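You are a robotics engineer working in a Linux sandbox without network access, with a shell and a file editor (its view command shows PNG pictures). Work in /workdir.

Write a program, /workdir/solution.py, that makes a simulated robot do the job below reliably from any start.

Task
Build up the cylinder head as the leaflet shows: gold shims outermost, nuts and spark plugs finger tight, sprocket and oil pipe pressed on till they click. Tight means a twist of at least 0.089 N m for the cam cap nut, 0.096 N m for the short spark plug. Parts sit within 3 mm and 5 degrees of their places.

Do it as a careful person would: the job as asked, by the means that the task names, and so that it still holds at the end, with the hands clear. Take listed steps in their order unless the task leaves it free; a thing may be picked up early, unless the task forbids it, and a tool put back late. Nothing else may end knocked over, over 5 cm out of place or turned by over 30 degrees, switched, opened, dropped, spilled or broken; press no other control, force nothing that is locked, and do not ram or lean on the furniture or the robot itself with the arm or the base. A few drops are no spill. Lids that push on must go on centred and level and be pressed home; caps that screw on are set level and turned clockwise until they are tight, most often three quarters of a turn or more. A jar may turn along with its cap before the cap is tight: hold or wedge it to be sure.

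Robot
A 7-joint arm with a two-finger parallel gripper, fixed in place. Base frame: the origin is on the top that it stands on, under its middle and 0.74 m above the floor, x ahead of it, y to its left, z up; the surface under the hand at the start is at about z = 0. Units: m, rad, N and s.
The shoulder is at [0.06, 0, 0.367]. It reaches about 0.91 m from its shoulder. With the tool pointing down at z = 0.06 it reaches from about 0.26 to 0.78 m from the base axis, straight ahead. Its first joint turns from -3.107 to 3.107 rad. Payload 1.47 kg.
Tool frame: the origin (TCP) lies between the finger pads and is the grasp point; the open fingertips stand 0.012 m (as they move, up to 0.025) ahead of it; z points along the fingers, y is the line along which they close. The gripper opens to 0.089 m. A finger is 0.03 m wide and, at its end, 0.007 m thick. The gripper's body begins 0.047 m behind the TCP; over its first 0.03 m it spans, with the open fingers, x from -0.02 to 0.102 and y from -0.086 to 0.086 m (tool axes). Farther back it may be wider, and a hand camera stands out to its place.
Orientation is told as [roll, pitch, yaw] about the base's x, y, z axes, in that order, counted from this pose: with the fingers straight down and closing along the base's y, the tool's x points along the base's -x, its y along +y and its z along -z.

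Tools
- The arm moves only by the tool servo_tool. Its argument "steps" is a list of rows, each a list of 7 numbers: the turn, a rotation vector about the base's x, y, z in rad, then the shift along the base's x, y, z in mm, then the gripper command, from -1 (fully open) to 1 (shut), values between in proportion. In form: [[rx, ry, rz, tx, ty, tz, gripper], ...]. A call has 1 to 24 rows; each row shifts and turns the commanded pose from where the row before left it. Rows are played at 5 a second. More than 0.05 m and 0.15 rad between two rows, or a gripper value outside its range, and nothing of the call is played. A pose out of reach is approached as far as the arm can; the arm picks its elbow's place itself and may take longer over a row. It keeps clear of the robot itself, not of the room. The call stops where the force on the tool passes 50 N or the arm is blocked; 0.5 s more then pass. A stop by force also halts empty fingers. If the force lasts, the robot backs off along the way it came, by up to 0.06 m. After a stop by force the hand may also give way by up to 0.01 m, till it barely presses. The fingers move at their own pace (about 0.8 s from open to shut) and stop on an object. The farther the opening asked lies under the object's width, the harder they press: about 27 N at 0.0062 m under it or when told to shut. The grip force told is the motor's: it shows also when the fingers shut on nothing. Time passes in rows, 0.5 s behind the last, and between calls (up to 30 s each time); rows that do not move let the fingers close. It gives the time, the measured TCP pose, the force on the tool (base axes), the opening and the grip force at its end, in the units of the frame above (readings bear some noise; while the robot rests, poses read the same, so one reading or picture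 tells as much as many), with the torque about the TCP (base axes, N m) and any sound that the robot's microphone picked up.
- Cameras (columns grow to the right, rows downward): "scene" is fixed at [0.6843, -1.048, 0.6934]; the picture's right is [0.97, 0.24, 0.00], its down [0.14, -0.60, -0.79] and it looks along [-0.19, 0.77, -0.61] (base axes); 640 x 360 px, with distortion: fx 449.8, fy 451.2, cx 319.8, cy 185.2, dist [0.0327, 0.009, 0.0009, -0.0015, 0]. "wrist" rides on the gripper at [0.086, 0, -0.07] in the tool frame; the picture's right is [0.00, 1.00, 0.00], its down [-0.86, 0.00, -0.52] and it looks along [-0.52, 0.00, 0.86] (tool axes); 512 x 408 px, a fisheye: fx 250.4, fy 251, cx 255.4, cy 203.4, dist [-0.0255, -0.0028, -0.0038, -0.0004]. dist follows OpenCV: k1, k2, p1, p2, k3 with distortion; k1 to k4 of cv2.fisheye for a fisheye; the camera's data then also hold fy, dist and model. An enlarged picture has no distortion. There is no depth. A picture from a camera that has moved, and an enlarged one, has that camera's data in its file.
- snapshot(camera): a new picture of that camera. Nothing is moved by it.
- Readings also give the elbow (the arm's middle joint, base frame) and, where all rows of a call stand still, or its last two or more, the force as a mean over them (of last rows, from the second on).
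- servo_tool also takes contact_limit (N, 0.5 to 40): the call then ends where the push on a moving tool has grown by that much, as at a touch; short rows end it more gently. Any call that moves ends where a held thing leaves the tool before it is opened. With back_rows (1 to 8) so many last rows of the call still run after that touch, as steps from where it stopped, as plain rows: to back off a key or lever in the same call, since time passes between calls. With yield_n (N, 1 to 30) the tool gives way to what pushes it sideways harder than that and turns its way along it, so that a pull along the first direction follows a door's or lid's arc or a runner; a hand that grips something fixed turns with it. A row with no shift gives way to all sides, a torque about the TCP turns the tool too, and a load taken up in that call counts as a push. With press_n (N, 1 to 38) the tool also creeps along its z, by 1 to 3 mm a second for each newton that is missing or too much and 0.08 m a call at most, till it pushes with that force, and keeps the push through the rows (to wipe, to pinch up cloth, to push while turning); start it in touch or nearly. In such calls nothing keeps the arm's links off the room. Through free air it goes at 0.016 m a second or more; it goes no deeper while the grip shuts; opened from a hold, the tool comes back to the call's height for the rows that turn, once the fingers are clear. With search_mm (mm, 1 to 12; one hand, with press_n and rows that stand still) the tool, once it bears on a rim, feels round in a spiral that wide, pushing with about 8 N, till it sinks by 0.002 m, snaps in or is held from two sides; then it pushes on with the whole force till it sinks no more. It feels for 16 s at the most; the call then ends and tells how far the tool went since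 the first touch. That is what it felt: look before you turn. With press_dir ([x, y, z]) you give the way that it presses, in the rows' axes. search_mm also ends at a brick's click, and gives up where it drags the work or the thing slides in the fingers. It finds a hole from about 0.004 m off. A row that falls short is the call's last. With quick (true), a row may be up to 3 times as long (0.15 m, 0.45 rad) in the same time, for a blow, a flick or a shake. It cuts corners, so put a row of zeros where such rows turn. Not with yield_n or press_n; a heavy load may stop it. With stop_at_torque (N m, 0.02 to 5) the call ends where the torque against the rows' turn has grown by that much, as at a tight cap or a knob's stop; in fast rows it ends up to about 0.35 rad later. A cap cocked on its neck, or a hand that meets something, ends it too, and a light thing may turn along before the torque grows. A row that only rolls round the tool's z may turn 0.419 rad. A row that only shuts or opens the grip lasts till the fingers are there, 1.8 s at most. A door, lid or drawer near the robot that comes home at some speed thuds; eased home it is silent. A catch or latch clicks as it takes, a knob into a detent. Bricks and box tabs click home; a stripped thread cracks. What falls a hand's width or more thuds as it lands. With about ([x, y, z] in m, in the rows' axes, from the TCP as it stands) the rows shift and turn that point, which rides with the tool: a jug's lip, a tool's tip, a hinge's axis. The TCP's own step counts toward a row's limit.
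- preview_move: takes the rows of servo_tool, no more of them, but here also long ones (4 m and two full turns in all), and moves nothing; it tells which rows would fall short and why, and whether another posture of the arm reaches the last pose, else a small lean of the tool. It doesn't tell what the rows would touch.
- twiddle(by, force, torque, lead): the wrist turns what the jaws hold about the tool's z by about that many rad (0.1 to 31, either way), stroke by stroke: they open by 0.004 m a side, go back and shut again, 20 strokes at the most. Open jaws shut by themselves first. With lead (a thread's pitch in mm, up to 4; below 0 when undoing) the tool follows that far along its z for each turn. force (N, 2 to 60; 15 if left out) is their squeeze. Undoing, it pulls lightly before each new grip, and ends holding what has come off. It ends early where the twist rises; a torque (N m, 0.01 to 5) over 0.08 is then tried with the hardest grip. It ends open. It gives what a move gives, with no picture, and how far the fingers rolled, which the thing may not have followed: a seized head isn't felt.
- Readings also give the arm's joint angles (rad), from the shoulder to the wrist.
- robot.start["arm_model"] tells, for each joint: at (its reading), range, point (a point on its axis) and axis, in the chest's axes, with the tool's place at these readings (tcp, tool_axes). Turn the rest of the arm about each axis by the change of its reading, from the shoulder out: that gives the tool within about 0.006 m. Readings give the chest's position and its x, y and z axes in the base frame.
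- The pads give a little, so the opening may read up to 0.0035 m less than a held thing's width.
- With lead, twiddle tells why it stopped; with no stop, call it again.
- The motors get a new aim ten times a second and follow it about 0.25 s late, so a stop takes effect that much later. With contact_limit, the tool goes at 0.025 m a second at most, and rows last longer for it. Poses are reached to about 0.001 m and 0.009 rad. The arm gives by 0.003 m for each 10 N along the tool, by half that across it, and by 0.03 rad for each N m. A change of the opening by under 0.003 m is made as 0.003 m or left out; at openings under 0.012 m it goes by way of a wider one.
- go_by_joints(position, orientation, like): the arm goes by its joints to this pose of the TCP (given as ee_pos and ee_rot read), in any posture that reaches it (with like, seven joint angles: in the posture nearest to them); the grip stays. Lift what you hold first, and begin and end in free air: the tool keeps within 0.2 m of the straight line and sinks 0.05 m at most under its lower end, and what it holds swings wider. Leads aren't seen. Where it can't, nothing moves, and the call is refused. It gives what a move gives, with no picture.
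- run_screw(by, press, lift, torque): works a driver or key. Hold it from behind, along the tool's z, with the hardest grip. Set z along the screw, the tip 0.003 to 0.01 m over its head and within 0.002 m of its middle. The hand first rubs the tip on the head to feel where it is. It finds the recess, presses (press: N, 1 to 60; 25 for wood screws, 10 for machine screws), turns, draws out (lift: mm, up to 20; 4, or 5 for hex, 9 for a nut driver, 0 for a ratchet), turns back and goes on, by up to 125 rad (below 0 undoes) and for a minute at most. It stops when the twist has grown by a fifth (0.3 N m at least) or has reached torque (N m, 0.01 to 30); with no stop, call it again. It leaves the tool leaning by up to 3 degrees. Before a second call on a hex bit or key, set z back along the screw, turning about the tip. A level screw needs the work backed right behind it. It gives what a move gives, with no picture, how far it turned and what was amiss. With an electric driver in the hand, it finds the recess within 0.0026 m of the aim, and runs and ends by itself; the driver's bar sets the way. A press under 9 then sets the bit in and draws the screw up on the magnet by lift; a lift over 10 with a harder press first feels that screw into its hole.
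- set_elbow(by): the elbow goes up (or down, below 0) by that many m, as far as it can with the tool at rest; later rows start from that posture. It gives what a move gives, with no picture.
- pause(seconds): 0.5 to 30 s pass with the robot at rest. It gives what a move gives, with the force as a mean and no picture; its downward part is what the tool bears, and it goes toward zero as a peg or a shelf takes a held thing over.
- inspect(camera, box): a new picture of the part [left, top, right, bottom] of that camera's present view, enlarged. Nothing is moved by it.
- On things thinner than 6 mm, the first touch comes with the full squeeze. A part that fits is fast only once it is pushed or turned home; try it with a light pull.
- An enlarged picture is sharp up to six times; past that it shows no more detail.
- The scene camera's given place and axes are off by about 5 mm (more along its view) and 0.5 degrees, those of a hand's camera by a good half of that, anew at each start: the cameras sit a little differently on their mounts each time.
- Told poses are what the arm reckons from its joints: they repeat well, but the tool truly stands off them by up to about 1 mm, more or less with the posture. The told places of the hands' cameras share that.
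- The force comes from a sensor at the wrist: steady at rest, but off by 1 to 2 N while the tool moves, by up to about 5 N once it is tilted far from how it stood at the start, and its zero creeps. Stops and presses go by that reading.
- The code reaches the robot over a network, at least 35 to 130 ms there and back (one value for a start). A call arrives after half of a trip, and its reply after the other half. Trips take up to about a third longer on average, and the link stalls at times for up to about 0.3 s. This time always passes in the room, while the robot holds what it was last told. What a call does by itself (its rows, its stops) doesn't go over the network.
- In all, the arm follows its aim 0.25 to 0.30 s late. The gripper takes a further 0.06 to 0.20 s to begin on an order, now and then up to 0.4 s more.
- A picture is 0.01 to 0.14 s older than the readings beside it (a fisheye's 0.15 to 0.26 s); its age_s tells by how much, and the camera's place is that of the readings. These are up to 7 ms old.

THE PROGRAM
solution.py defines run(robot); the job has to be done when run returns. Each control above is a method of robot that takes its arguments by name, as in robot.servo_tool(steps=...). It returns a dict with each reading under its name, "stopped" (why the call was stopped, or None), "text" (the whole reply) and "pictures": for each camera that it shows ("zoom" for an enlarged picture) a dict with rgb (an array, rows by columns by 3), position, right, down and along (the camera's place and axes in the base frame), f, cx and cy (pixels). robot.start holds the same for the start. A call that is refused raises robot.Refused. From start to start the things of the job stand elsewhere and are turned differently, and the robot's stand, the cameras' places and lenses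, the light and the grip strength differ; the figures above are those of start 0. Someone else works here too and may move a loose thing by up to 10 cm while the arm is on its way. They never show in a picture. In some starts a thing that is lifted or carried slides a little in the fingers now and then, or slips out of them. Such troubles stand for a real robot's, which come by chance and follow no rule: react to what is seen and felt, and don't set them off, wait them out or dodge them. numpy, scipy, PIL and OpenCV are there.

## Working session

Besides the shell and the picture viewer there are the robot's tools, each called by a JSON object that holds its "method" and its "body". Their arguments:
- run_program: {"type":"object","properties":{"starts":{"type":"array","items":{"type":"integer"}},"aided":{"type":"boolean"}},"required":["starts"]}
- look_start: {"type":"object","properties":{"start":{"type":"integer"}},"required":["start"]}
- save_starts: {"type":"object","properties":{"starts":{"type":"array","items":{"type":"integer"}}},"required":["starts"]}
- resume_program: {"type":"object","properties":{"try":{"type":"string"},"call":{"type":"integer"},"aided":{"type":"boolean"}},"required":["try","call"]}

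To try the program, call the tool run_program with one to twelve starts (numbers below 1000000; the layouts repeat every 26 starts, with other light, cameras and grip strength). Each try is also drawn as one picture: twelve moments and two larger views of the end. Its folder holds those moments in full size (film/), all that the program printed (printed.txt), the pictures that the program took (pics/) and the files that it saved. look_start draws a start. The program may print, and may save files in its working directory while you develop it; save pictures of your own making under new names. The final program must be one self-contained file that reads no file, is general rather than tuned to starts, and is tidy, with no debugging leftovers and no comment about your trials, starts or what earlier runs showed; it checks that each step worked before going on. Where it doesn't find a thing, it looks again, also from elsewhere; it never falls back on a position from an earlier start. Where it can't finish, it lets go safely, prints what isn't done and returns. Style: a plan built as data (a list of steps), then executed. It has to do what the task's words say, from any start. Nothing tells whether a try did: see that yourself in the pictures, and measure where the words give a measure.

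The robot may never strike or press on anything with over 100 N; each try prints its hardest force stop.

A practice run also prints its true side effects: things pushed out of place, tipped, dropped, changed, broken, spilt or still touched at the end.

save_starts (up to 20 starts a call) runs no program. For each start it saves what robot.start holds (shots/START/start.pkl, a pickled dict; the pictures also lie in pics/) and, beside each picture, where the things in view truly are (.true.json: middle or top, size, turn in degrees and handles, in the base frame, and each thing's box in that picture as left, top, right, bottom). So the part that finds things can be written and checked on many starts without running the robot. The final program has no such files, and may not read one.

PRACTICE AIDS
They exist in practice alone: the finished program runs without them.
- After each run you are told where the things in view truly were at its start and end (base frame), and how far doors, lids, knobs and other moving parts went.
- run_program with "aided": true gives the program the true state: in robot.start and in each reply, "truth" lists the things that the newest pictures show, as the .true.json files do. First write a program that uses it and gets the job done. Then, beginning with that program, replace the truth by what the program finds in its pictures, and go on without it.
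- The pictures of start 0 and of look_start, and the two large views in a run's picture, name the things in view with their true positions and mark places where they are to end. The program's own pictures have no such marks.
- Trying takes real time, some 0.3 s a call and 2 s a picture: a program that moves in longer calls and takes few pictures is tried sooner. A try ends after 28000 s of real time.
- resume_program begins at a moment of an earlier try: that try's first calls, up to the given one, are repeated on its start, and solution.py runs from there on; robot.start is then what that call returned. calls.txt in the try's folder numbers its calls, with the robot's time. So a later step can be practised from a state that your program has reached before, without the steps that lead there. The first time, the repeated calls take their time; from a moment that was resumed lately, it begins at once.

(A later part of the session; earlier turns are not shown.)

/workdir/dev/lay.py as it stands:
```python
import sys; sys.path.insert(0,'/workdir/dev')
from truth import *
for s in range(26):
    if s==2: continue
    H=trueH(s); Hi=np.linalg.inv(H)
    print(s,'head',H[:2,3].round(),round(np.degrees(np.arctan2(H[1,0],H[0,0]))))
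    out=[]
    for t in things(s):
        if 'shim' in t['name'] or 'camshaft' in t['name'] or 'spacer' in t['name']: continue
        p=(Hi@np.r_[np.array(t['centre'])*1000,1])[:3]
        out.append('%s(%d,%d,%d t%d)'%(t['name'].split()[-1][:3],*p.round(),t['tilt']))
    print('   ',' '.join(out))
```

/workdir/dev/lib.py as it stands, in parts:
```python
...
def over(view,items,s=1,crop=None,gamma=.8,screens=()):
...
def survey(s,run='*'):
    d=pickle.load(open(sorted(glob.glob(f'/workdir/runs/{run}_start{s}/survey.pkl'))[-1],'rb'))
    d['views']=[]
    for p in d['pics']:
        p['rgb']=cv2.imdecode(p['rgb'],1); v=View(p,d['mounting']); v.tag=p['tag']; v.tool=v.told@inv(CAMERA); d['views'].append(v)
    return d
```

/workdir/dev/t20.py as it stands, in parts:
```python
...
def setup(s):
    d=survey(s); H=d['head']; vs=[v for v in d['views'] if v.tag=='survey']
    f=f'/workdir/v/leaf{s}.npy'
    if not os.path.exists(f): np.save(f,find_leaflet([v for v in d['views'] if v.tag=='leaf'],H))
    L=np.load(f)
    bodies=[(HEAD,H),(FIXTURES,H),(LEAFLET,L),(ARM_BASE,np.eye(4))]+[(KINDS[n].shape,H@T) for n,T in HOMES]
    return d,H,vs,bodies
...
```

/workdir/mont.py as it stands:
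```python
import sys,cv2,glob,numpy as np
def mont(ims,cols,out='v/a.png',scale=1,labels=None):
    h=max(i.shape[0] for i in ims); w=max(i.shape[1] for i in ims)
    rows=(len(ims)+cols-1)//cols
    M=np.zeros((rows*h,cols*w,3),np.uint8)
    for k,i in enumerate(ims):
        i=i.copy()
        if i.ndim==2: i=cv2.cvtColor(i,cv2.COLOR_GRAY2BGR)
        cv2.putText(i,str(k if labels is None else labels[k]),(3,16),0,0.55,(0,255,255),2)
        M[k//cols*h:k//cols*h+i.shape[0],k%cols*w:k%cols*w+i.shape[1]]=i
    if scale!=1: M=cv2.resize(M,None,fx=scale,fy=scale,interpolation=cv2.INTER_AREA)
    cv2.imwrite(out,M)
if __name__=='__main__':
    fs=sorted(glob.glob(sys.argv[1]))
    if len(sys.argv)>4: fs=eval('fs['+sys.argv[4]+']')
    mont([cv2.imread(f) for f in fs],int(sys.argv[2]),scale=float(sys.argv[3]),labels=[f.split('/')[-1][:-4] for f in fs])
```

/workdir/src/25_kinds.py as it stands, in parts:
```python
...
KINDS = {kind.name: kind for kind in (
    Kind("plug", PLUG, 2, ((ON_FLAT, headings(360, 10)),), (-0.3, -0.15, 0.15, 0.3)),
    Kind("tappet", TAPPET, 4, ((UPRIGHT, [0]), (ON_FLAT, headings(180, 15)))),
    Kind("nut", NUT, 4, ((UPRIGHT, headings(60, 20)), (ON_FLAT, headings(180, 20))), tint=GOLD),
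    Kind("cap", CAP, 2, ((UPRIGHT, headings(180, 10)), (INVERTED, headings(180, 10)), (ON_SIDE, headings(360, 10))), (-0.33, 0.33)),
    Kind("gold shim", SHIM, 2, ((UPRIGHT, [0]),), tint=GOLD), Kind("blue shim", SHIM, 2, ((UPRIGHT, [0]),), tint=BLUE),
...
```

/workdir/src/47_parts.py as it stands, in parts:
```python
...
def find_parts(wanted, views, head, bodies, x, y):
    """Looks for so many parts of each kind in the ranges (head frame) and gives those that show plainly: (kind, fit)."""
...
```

```bash
cd /workdir; cat dev/lib.py dev/truth.py dev/devlog.py dev/e5.py dev/t20.py dev/t25.py dev/par.sh build.sh; python3 dev/lay.py; cat runs/017_start18/log.txt | head -60
```

```text
import glob,sys,pickle
sys.path.insert(0,'/workdir')
from mont import mont
for _f in sorted(glob.glob('/workdir/src/[1-8]*.py')): exec(compile(open(_f).read(),_f,'exec'))
np.set_printoptions(precision=2,suppress=True,linewidth=170)
def over(view,items,s=1,crop=None,gamma=.8,screens=()):
    im=(255*(view.rgb[:,:,::-1]/255.)**gamma).astype(np.uint8); o=np.zeros(2)
    if crop is not None:
        c=view.project(np.array(crop[0])); h=crop[1]*view.scale_at(np.array(crop[0])); o=c-h; s=crop[2]/(2*h)
        im=cv2.warpAffine(im,np.array([[s,0,-o[0]*s],[0,s,-o[1]*s]]),(crop[2],crop[2]),flags=cv2.INTER_CUBIC)
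    elif s!=1: im=cv2.warpAffine(im,np.array([[s,0,0],[0,s,0.]]),tuple(int(v) for v in view.size*s),flags=cv2.INTER_CUBIC)
    for k,(shape,T) in enumerate(items):
        for q in outline(shape,T,view,screens)[1]: cv2.circle(im,tuple(np.round((q-o)*s*8).astype(int)),7,(0,0,255) if k%2==0 else (255,0,255),-1,cv2.LINE_AA,3)
    return im
def show(T): return 'p%s z%s x%s'%(T[:3,3].round(1),T[:3,2].round(2),T[:3,0].round(2))
def survey(s,run='*'):
    d=pickle.load(open(sorted(glob.glob(f'/workdir/runs/{run}_start{s}/survey.pkl'))[-1],'rb'))
    d['views']=[]
    for p in d['pics']:
        p['rgb']=cv2.imdecode(p['rgb'],1); v=View(p,d['mounting']); v.tag=p['tag']; v.tool=v.told@inv(CAMERA); d['views'].append(v)
    return d
import json,numpy as np
def things(s):
    T={}
    for c in ['scene','wrist']:
        for t in json.load(open(f'/workdir/shots/{s%26}/pics/000_{c}.true.json'))['things']: T[(t['name'],tuple(t['centre']))]=t
    return list(T.values())
def trueH(s):
    sh=[t for t in things(s) if 'shim' in t['name']]; a=np.radians(sh[0]['yaw']); H=np.eye(4)
    H[:2,:2]=[[np.cos(a),-np.sin(a)],[np.sin(a),np.cos(a)]]; H[:2,3]=np.mean([t['centre'][:2] for t in sh],0)*1000+H[:2,:2]@[234.5,26]
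    return H

# ---- development logging (not part of the final program)
import pickle as _pickle, time as _time, json as _json
np.set_printoptions(precision=1,suppress=True,linewidth=200)
_LOG=open('log.txt','w'); _T0=_time.time()
def log(*a): print(*a,file=_LOG,flush=True)
_SKIP=('t','ee_pos','ee_rot','contact_force','ft_torque','opening','joint angles','elbow','chest position','chest axes',"joints allow a turn about the tool's z of",'gripper_force','mean force','stops so far')
def _said(text): return [l.replace("the force on the tool changed by as much as was asked; the commanded pose now lies on the row's line, as far along as the tool got","TOUCH")[:170] for l in text.split('\n') if l.split(':')[0] not in _SKIP and l.strip()]

def run(robot):
    hand=Hand(robot); b=Bench(hand); sc=Scout(b); out=dict(start=dict(robot.start),pics=[])
    pic=hand.picture; tag=['cal']
    def picture(p,r):
        view=pic(p,r); out['pics'].append(dict(tag=tag[0] if r!=260 else 'leaf',rgb=cv2.imencode('.png',view.rgb)[1],position=view.told[:3,3]/1000,right=view.told[:3,0],down=view.told[:3,1],along=view.told[:3,2],f=view.focal[0],cx=view.middle[0],cy=view.middle[1])); return view
    hand.picture=picture
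    sc.find_head(); tag[0]='survey'; sc.survey(); out.update(head=b.head,mounting=hand.mounting,leaflet=b.leaflet,parts=[(p.kind.name,p.pose) for p in b.parts])
    log([(p.kind.name,apply(inv(b.head),p.centre).round().tolist(),round(p.pose[2,2],1)) for p in b.parts[8:]])
    for i,p in enumerate(b.parts):
        odd=abs(p.pose[2,2]-1)>.01 and i>=8
        if odd or p.kind.name=='camshaft' or (p.kind.name=='nut' and p.centre[2]<10) or i==[q.kind.name for q in b.parts].index('tappet'):
            tag[0]='p%d'%i; h=heading_of(p.pose[:,2]) if abs(p.pose[2,2])<.5 else heading_of(p.pose[:,0])
            if p.kind.name!='tappet': h+=1.2
            for end in (0,PI):
                side=wrap(h+end-hand.arm.outward(p.centre)); slant=.6
                if abs(side)>2.2: side=wrap(side+PI); slant=-.6
                try: b.look(p.centre,max(30,p.kind.shape.radius+10),190,side,-slant)
                except Setback as e: log('fail',i,e,_said(hand.text))
    _pickle.dump(out,open('survey.pkl','wb'))
from lib import *
from truth import *
import time,os
def setup(s):
    d=survey(s); H=d['head']; vs=[v for v in d['views'] if v.tag=='survey']
    f=f'/workdir/v/leaf{s}.npy'
    if not os.path.exists(f): np.save(f,find_leaflet([v for v in d['views'] if v.tag=='leaf'],H))
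    L=np.load(f)
    bodies=[(HEAD,H),(FIXTURES,H),(LEAFLET,L),(ARM_BASE,np.eye(4))]+[(KINDS[n].shape,H@T) for n,T in HOMES]
    return d,H,vs,bodies
if __name__=='__main__':
  for s in map(int,sys.argv[1:]):
    d,H,vs,bodies=setup(s); res=[]
    for name in ('plug','tappet','nut','cap'):
        for v in vs: v.explain(bodies+[(NAME_PLATE,H)],H)
        t=time.time(); k=KINDS[name]; P=sweep(k,vs,H,(-400,400),(-170,230))[:k.count+3]; t1=time.time()
        F=[identify(k,p,vs,H,bodies) for p in P]
        tr=[t for t in things(s) if t['name'].split()[-1]==name]; out=[]
        for f in F:
            c=apply(f.pose,k.shape.centre); tilt=np.degrees(np.arccos(f.pose[2,2].clip(-1,1)))
            m=[t for t in tr if np.linalg.norm(np.array(t['centre'])*1000-c)<12]
            out.append('%.0f%s'%(f.evidence,'*e%.0f,t%d'%(np.linalg.norm(np.array(m[0]['centre'])*1000-c),tilt-m[0]['tilt']) if m else '(%d,%d,%d t%d)'%(*apply(inv(H),c),tilt) if f.evidence>10 else ''))
        print(s,name,'%.0f+%.0fs'%(t1-t,time.time()-t1),' '.join(out),flush=True)
        F=sorted(F,key=lambda f:-f.evidence)[:k.count]; res+=[(name,f.pose) for f in F]
        bodies+=[(k.shape,f.pose) for f in F]
    pickle.dump(res,open(f'/workdir/v/parts{s}.pkl','wb'))
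from t20 import *
for s in map(int,sys.argv[1:]):
    d,H,vs,bodies=setup(s); t=time.time()
    F=find_parts({KINDS[n]:KINDS[n].count for n in ('plug','tappet','nut','cap')},vs,H,bodies,(-400,400),(-170,230))
    out=[]
    for k,f in sorted(F,key=lambda f:f[0].name):
        tr=[t for t in things(s) if t['name'].split()[-1]==k.name]
        c=apply(f.pose,k.shape.centre); tilt=np.degrees(np.arccos(f.pose[2,2].clip(-1,1)))
        m=[t for t in tr if np.linalg.norm(np.array(t['centre'])*1000-c)<12]
        e,dt=(np.linalg.norm(np.array(m[0]['centre'])*1000-c),tilt-m[0]['tilt']) if m else (0,0)
        out.append('%s%.0f%s'%(k.name[0],f.evidence,('' if e<2.5 and abs(dt)<4 else '*e%.0f,t%d'%(e,dt)) if m else '(%d,%d,%d t%d)'%(*apply(inv(H),c),tilt)))
    print(s,len(F),'%.0fs'%(time.time()-t),' '.join(out),flush=True)
    pickle.dump([(k.name,f.pose) for k,f in F],open(f'/workdir/v/parts{s}.pkl','wb'))
#!/bin/sh
export OMP_NUM_THREADS=1 OPENBLAS_NUM_THREADS=1
python3 $1 0 1 3 4 5 6 7 > /tmp/a.txt 2>&1 & python3 $1 8 9 10 11 12 15 24 > /tmp/b.txt 2>&1; wait; cat /tmp/a.txt /tmp/b.txt
#!/bin/sh
# build.sh            -> the final program;  build.sh a.py b.py -> library + those files (development)
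if [ $# -eq 0 ]; then cat src/*.py > solution.py; else cat src/*.py "$@" > solution.py; fi
python3 -m py_compile solution.py && wc -l solution.py
0 head [ 459. -270.] 90
    tap(-94,96,27 t0) tap(-161,60,27 t0) tap(-308,-141,12 t0) tap(74,-140,12 t0) cap(-306,139,25 t0) cap(-204,15,25 t0) nut(-314,56,22 t0) nut(-260,11,22 t0) nut(-39,99,22 t0) nut(-129,-64,22 t0)
1 head [ 459. -270.] 90
    tap(-233,64,27 t0) tap(-62,90,27 t0) tap(-109,160,27 t0) tap(1,-124,27 t0) cap(-158,19,25 t0) cap(-180,146,25 t0) nut(-351,60,7 t90) nut(-334,21,22 t0) nut(-132,94,22 t0) nut(120,-134,7 t90)
3 head [ 459. -270.] 90
    tap(-173,102,27 t0) tap(-366,112,13 t90) tap(-19,-146,12 t0) tap(-55,95,27 t0) cap(-263,-146,17 t21) cap(-127,-141,20 t20) nut(-332,71,22 t0) nut(-276,55,22 t0) nut(46,-113,22 t0) nut(150,168,22 t0)
4 head [509. 330.] 90
    tap(-68,-142,12 t0) tap(-107,157,27 t0) tap(31,92,27 t0) tap(-82,96,27 t0) cap(-326,179,20 t20) cap(-173,114,25 t0) nut(-263,5,22 t0) nut(-258,34,22 t0) nut(-188,155,22 t0) nut(-220,158,22 t0)
5 head [509. 380.] 90
    tap(-1,-139,12 t0) tap(-240,162,27 t0) tap(37,92,27 t0) tap(-261,-141,12 t0) cap(-89,198,9 t90) cap(-312,145,25 t0) nut(-351,69,7 t0) nut(-307,89,22 t0) nut(-159,115,22 t0) nut(130,29,22 t0)
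6 head [359. 330.] 90
    tap(-367,-139,13 t90) tap(-213,17,27 t0) tap(-231,-143,12 t0) tap(-167,128,27 t0) cap(-386,135,10 t180) cap(16,215,10 t180) nut(-261,87,22 t0) nut(-258,34,22 t0) nut(41,-136,7 t90) nut(-287,184,7 t90)
7 head [370. 359.] 180
    tap(-116,81,27 t0) tap(-35,88,27 t0) tap(-273,-98,27 t0) tap(49,85,27 t0) cap(-293,151,25 t0) cap(-233,115,25 t0) nut(-352,94,7 t90) nut(-361,59,7 t0) nut(-150,-102,22 t0) nut(133,184,7 t0)
8 head [516. 134.] 135
    tap(-318,131,27 t0) tap(-115,-160,13 t89) tap(-255,-160,13 t90) tap(-2,-155,14 t90) cap(-173,152,25 t0) cap(-104,112,25 t0) nut(-326,69,22 t0) nut(-364,5,7 t0) nut(-241,102,22 t0) nut(83,108,22 t0)
9 head [409. 330.] 90
    tap(-338,-113,27 t0) tap(-102,171,27 t0) tap(-125,-143,12 t0) tap(-130,61,27 t0) cap(-240,140,25 t0) cap(-247,-157,9 t90) nut(-314,71,22 t0) nut(-359,28,7 t0) nut(-191,-110,22 t0) nut(-181,-73,22 t0)
10 head [516. 134.] 135
    tap(-161,-153,13 t90) tap(-354,-86,12 t0) tap(-51,86,27 t0) tap(92,-117,27 t0) cap(-280,114,25 t0) cap(-223,168,25 t0) nut(-306,7,22 t0) nut(-273,23,22 t0) nut(-238,-124,22 t0) nut(-272,196,7 t90)
11 head [459. 330.] 90
    tap(-223,20,27 t0) tap(-303,-143,12 t0) tap(-266,205,13 t90) tap(-68,204,13 t90) cap(-340,136,20 t20) cap(-183,-116,25 t0) nut(-301,14,22 t0) nut(-258,34,22 t0) nut(-22,183,7 t0) nut(58,159,22 t0)
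12 head [558. -91.] 45
    tap(-184,-120,27 t0) tap(-276,-70,27 t0) tap(-355,-92,12 t0) tap(-148,86,27 t0) cap(-208,72,25 t0) cap(-24,155,25 t0) nut(-323,46,22 t0) nut(-334,79,22 t0) nut(-330,134,22 t0) nut(-96,166,22 t0)
13 head [ 409. -320.] 90
    tap(-289,-149,13 t90) tap(-35,-144,12 t0) tap(70,-153,13 t90) tap(-96,85,27 t0) cap(-221,-143,9 t90) cap(-192,157,25 t0) nut(-305,34,22 t0) nut(-356,21,7 t0) nut(-191,11,22 t0) nut(-159,-123,22 t0)
14 head [509. 330.] 90
    tap(-206,198,13 t90) tap(-358,-65,12 t0) tap(-45,-141,12 t0) tap(15,162,27 t0) cap(-157,32,25 t0) cap(-170,116,25 t0) nut(-266,11,22 t0) nut(-331,39,22 t0) nut(-149,-144,7 t90) nut(108,163,22 t0)
15 head [409. 430.] 90
    tap(-276,-159,13 t89) tap(-83,-157,14 t90) tap(-303,-90,27 t0) tap(-107,105,27 t0) cap(-175,-122,25 t0) cap(-173,-70,25 t0) nut(-355,96,7 t0) nut(-362,30,7 t0) nut(-336,-16,22 t0) nut(-239,-84,22 t0)
16 head [359. 380.] 90
    tap(-258,-88,27 t0) tap(-318,164,27 t0) tap(-10,-154,13 t90) tap(-181,31,27 t0) cap(-170,105,25 t0) cap(111,109,25 t0) nut(-275,80,22 t0) nut(-308,98,22 t0) nut(-93,-113,22 t0) nut(-73,80,22 t0)
17 head [ 359. -370.] 90
    tap(-132,165,27 t0) tap(-137,-93,27 t0) tap(-36,-149,13 t90) tap(-138,-142,12 t0) cap(-221,170,20 t20) cap(-171,84,25 t0) nut(-310,11,22 t0) nut(-320,60,22 t0) nut(-299,-125,22 t0) nut(142,111,22 t0)
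18 head [ 359. -370.] 90
    tap(-304,-119,27 t0) tap(-230,86,27 t0) tap(-144,59,27 t0) tap(4,-142,12 t0) cap(-315,194,19 t17) cap(-142,152,25 t0) nut(-318,80,22 t0) nut(-375,3,7 t180) nut(-245,147,22 t0) nut(-97,-142,7 t0)
19 head [409. 380.] 90
    tap(-130,92,27 t0) tap(-100,-119,27 t0) tap(-169,-146,12 t0) tap(-147,152,27 t0) cap(-331,193,19 t18) cap(-214,84,25 t0) nut(-290,85,22 t0) nut(-339,35,22 t0) nut(51,-109,22 t0) nut(-60,-125,22 t0)
20 head [558. -21.] 45
    tap(-136,-142,12 t0) tap(-48,-159,13 t90) tap(-153,99,27 t0) tap(-219,146,27 t0) cap(-306,-150,9 t90) cap(-166,54,25 t0) nut(-357,43,7 t0) nut(-289,35,22 t0) nut(-122,-6,22 t0) nut(89,94,22 t0)
21 head [459. 280.] 90
    tap(-367,130,13 t90) tap(-227,-84,27 t0) tap(131,-62,27 t0) tap(-105,108,27 t0) cap(-166,164,25 t0) cap(-330,-112,25 t0) nut(-332,17,22 t0) nut(-259,85,22 t0) nut(-161,-145,7 t0) nut(16,168,22 t0)
22 head [509. 380.] 90
    tap(-138,88,27 t0) tap(-374,-104,14 t90) tap(-111,-117,27 t0) tap(-125,153,27 t0) cap(-283,142,25 t0) cap(-205,166,25 t0) nut(-298,64,22 t0) nut(-339,38,22 t0) nut(38,162,22 t0) nut(-38,72,22 t0)
23 head [593.  15.] 45
    tap(-127,20,27 t0) tap(-221,-113,27 t0) tap(-8,-114,27 t0) tap(-119,-155,13 t90) cap(-132,162,25 t0) cap(-318,179,20 t20) nut(-278,42,22 t0) nut(-363,57,7 t0) nut(-70,172,22 t0) nut(-202,95,22 t0)
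24 head [ 509. -220.] 90
    tap(-141,196,13 t90) tap(-151,-155,13 t89) tap(-246,-64,27 t0) tap(-233,190,12 t0) cap(37,96,25 t0) cap(-283,-133,20 t20) nut(-311,66,22 t0) nut(-319,24,22 t0) nut(19,167,22 t0) nut(34,-119,22 t0)
25 head [409. 330.] 90
    tap(-37,-145,12 t0) tap(-218,-109,27 t0) tap(-164,123,27 t0) tap(-45,98,27 t0) cap(-102,164,25 t0) cap(-117,-150,10 t0) nut(-307,89,22 t0) nut(-356,14,7 t0) nut(67,95,22 t0) nut(72,190,7 t90)
[('cap', [-141.0, 151.0, 31.0], np.float64(1.0)), ('cap', [-316.0, 194.0, 18.0], np.float64(1.0)), ('tappet', [-304.0, -119.0, 27.0], np.float64(1.0)), ('plug', [169.0, -110.0, 26.0], np.float64(0.0)), ('nut', [-375.0, 4.0, 6.0], np.float64(1.0)), ('nut', [-318.0, 79.0, 22.0], np.float64(1.0)), ('nut', [-97.0, -142.0, 7.0], np.float64(1.0)), ('tappet', [-230.0, 87.0, 27.0], np.float64(1.0)), ('tappet', [-144.0, 59.0, 27.0], np.float64(1.0)), ('tappet', [4.0, -143.0, 12.0], np.float64(1.0)), ('nut', [-245.0, 146.0, 21.0], np.float64(1.0)), ('plug', [167.0, 96.0, 26.0], np.float64(0.0))]
```

```bash
cd /workdir; cat > dev/t30.py <<'EOF'
from lib import *
for s in (13,18,20,34):
    d=survey(s,'017'); ims=[]
    for v in d['views']:
        if v.tag[0]=='p':
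            i=int(v.tag[1:]); n,T=d['parts'][i]
            if n in sys.argv[1:]:
                im=(255*(v.rgb[:,:,::-1]/255.)**.8).astype(np.uint8); im=cv2.resize(im,(400,400),interpolation=cv2.INTER_AREA)
                cv2.putText(im,f'{s} {v.tag} {n} z{T[2,2]:.1f}',(5,15),0,.5,(0,0,255),1); cv2.imwrite(f'/workdir/v/c_{s}_{i:02d}_{len(ims)}.png',im); ims.append(im)
EOF
rm -f v/c_*; python3 dev/t30.py tappet; ls v/c_*|wc -l; python3 mont.py 'v/c_*' 5 0.9
```

```text
18
```

View /workdir/v/a.png

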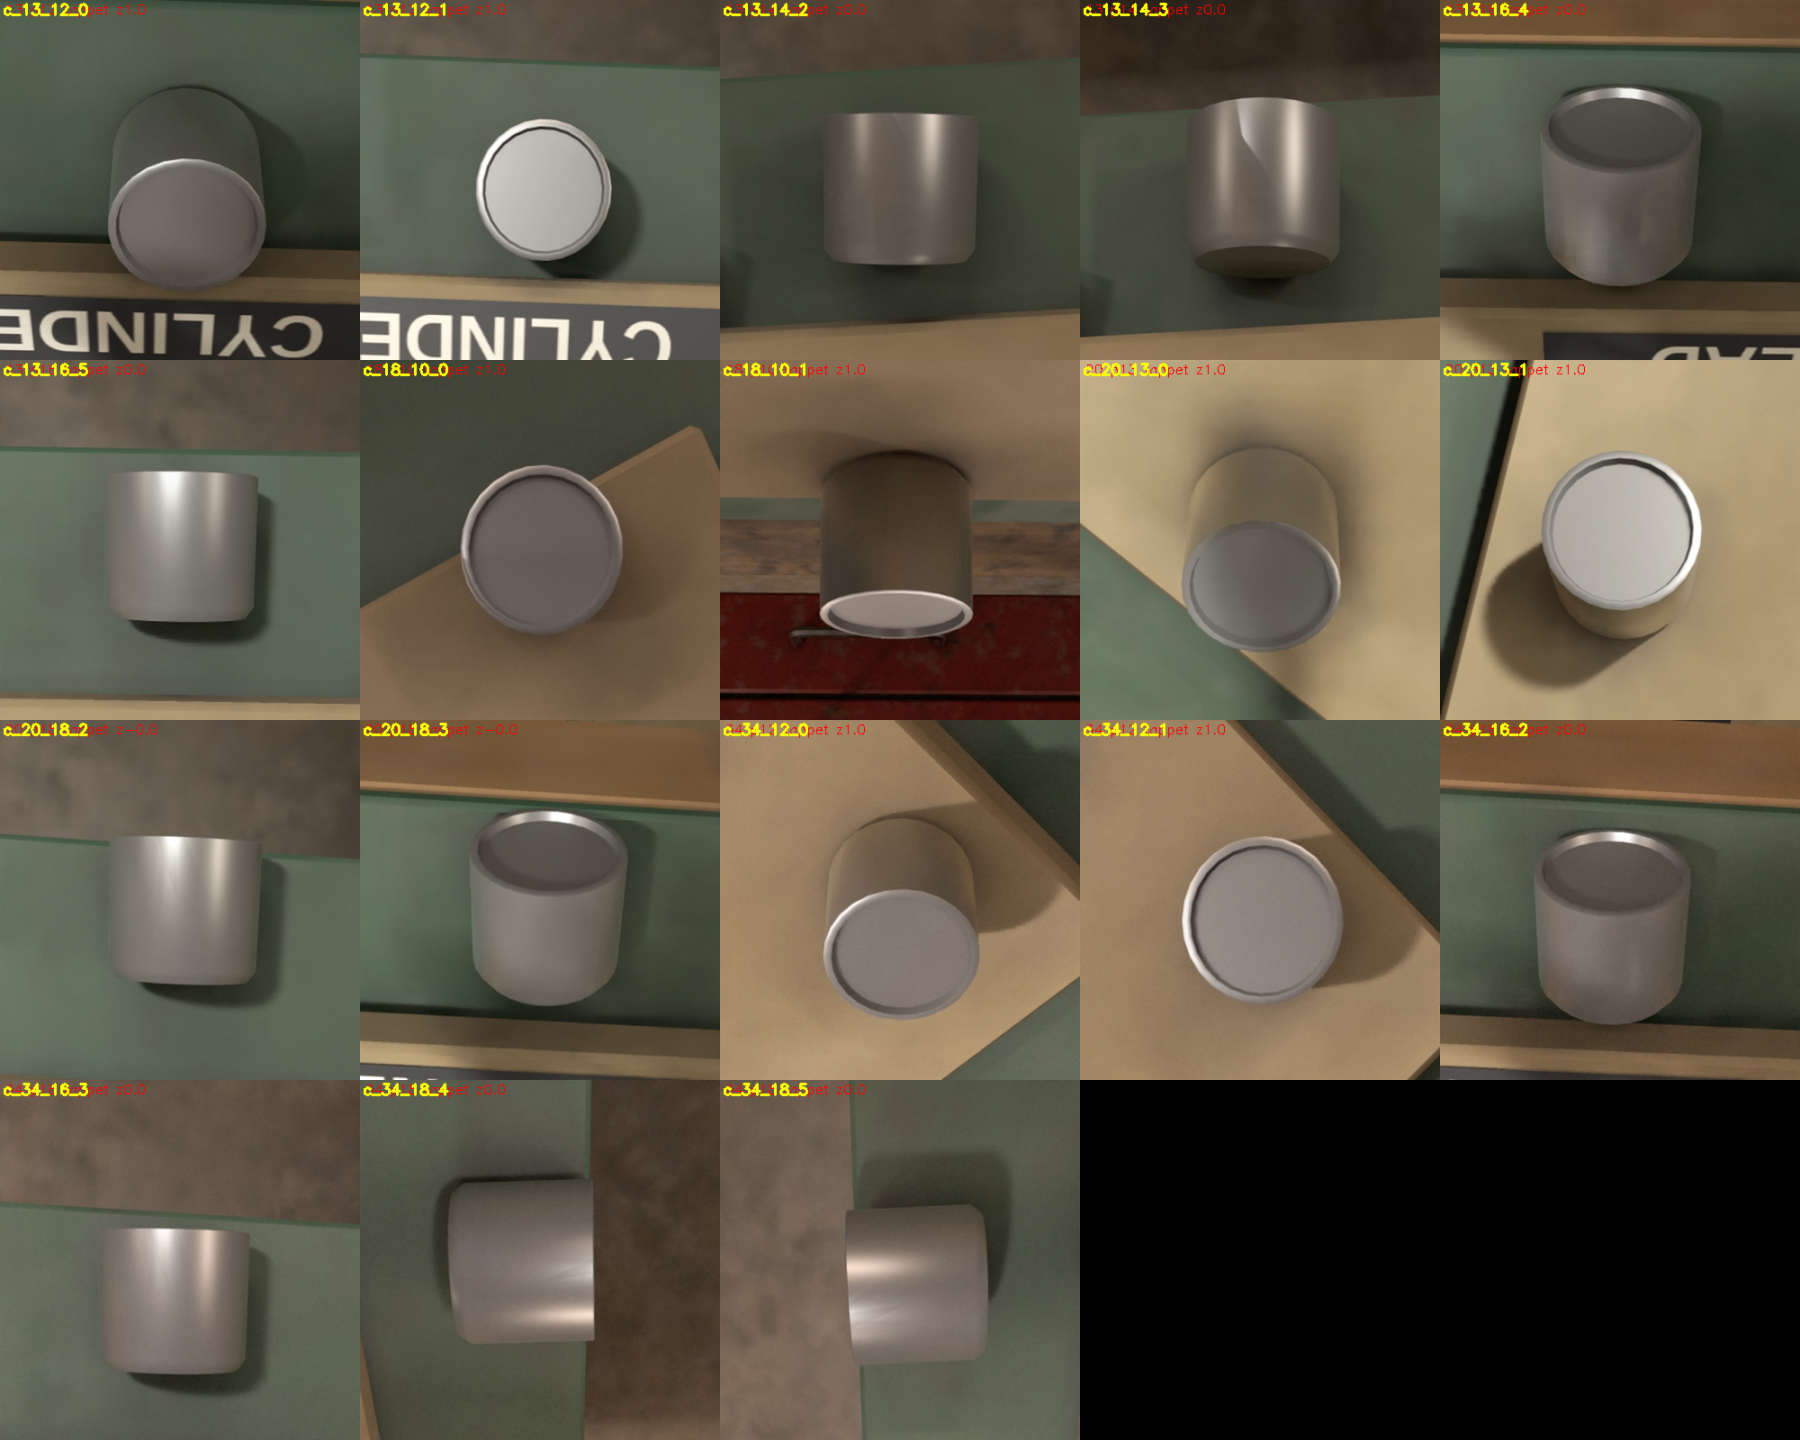

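```bash
cd /workdir; rm -f v/c_*; python3 dev/t30.py nut cap; ls v/c_*|wc -l; python3 mont.py 'v/c_*' 6 0.75; cp v/a.png v/b.png;  rm -f v/c_*; python3 dev/t30.py plug camshaft; ls v/c_*|wc -l; python3 mont.py 'v/c_*' 6 0.75
```

```text
18
24
```

View /workdir/v/b.png

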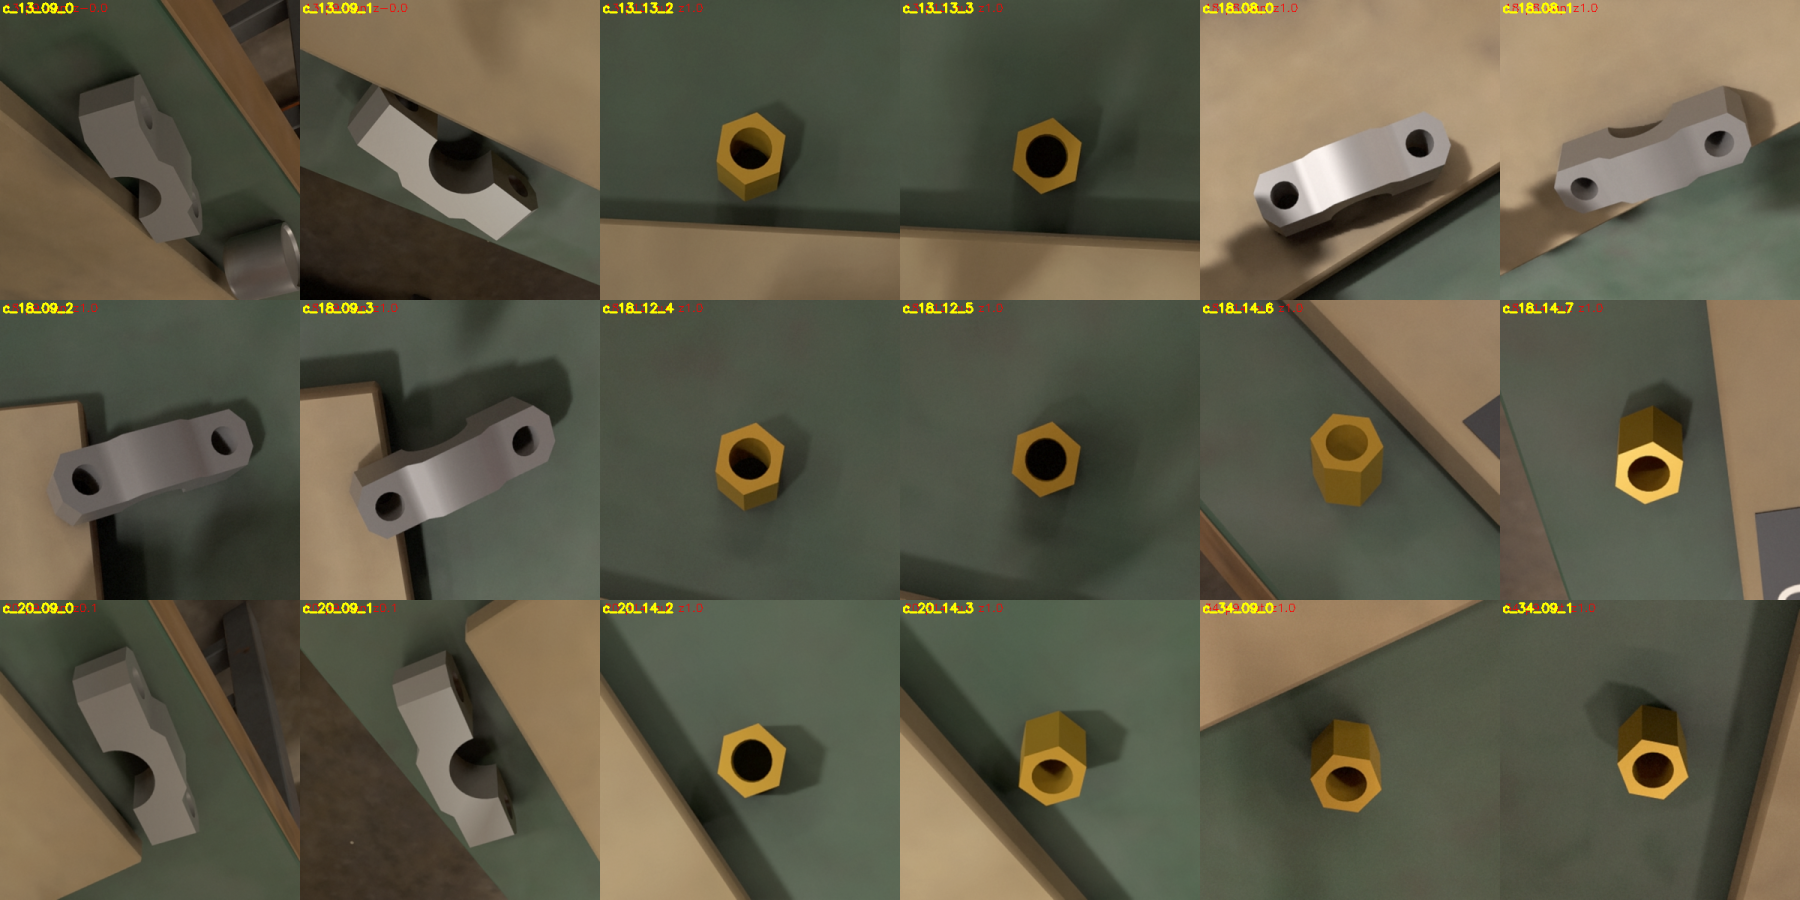

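View /workdir/v/a.png

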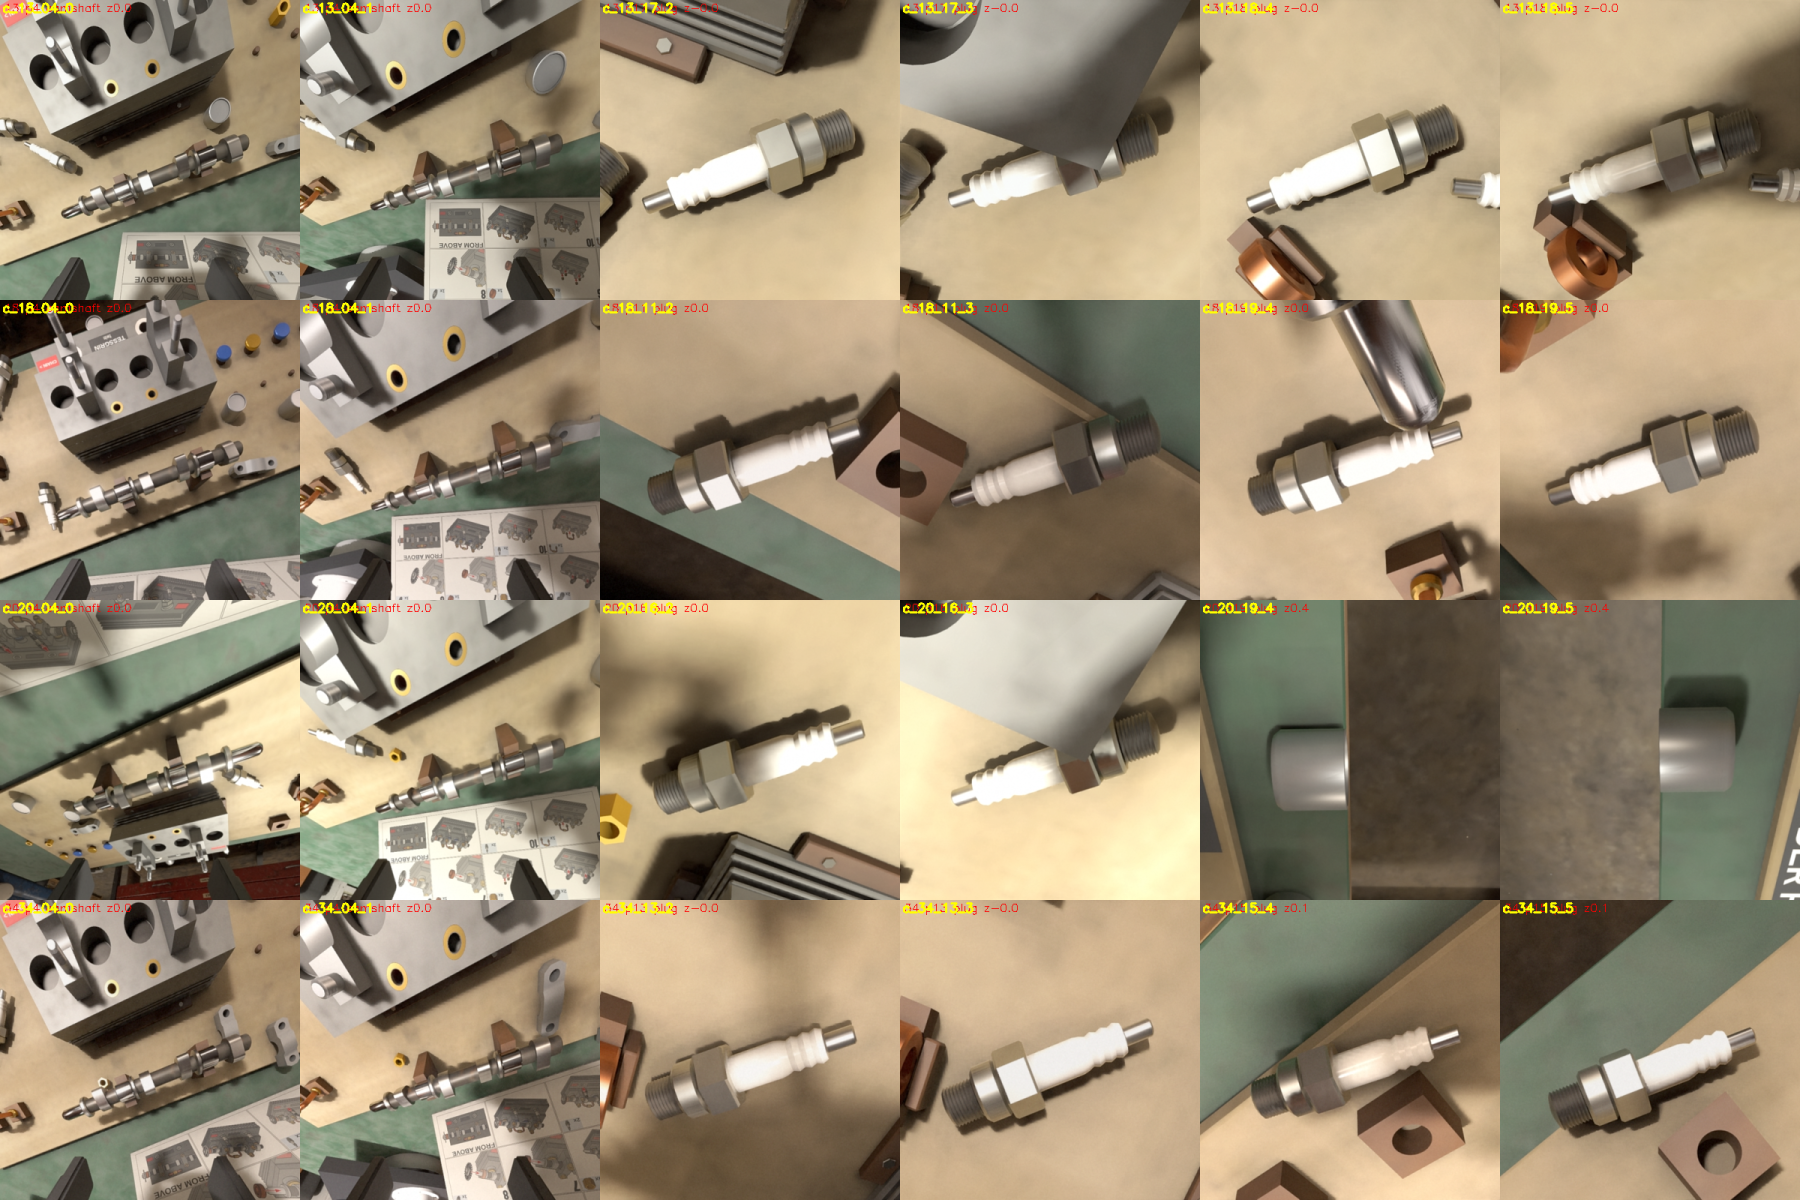

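```bash
cd /workdir; cat runs/017_start20/log.txt; cat > dev/t31.py <<'EOF'
from t20 import *
import lib
s=20
d,H,vs,bodies=setup(s)
lib.DEBUG=1
F=find_parts({KINDS[n]:KINDS[n].count for n in ('plug',)},vs,H,bodies,(-400,400),(-170,230))
for i,v in enumerate(vs): cv2.imwrite(f'/workdir/v/s_{i}.png',over(v,[(KINDS[n].shape,T) for n,T in d['parts'][8:]]))
EOF
rm -f v/s_*; cd dev; python3 t31.py; cd ..; python3 mont.py 'v/s_*' 4 0.9
```

```text
[('cap', [-166.0, 53.0, 24.0], np.float64(1.0)), ('cap', [-307.0, -150.0, 12.0], np.float64(0.1)), ('nut', [-289.0, 35.0, 21.0], np.float64(1.0)), ('nut', [-289.0, 35.0, 21.0], np.float64(1.0)), ('nut', [89.0, 94.0, 21.0], np.float64(1.0)), ('tappet', [-219.0, 145.0, 27.0], np.float64(1.0)), ('nut', [-357.0, 42.0, 6.0], np.float64(1.0)), ('tappet', [-153.0, 98.0, 27.0], np.float64(1.0)), ('plug', [138.0, 57.0, 25.0], np.float64(0.0)), ('tappet', [-136.0, -142.0, 12.0], np.float64(1.0)), ('tappet', [-48.0, -160.0, 13.0], np.float64(-0.0)), ('plug', [-44.0, -175.0, 16.0], np.float64(0.4))]
    plug 82 [138.  57.  25.] [-0.9  0.5  0. ] -1
    plug 17 [ -44. -175.   16.] [-0.8  0.5  0.4] 10
    plug -2 [-302. -147.   14.] [-0.9  0.5  0.1] 7
    plug -6 [  98. -100.   24.] [-0.9  0.5  0. ] -11
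    plug -16 [-161.   56.   25.] [-0.9  0.4 -0.1] -1
    plug -52 [115.  76.  25.] [-0.9  0.5  0.1] -5
```

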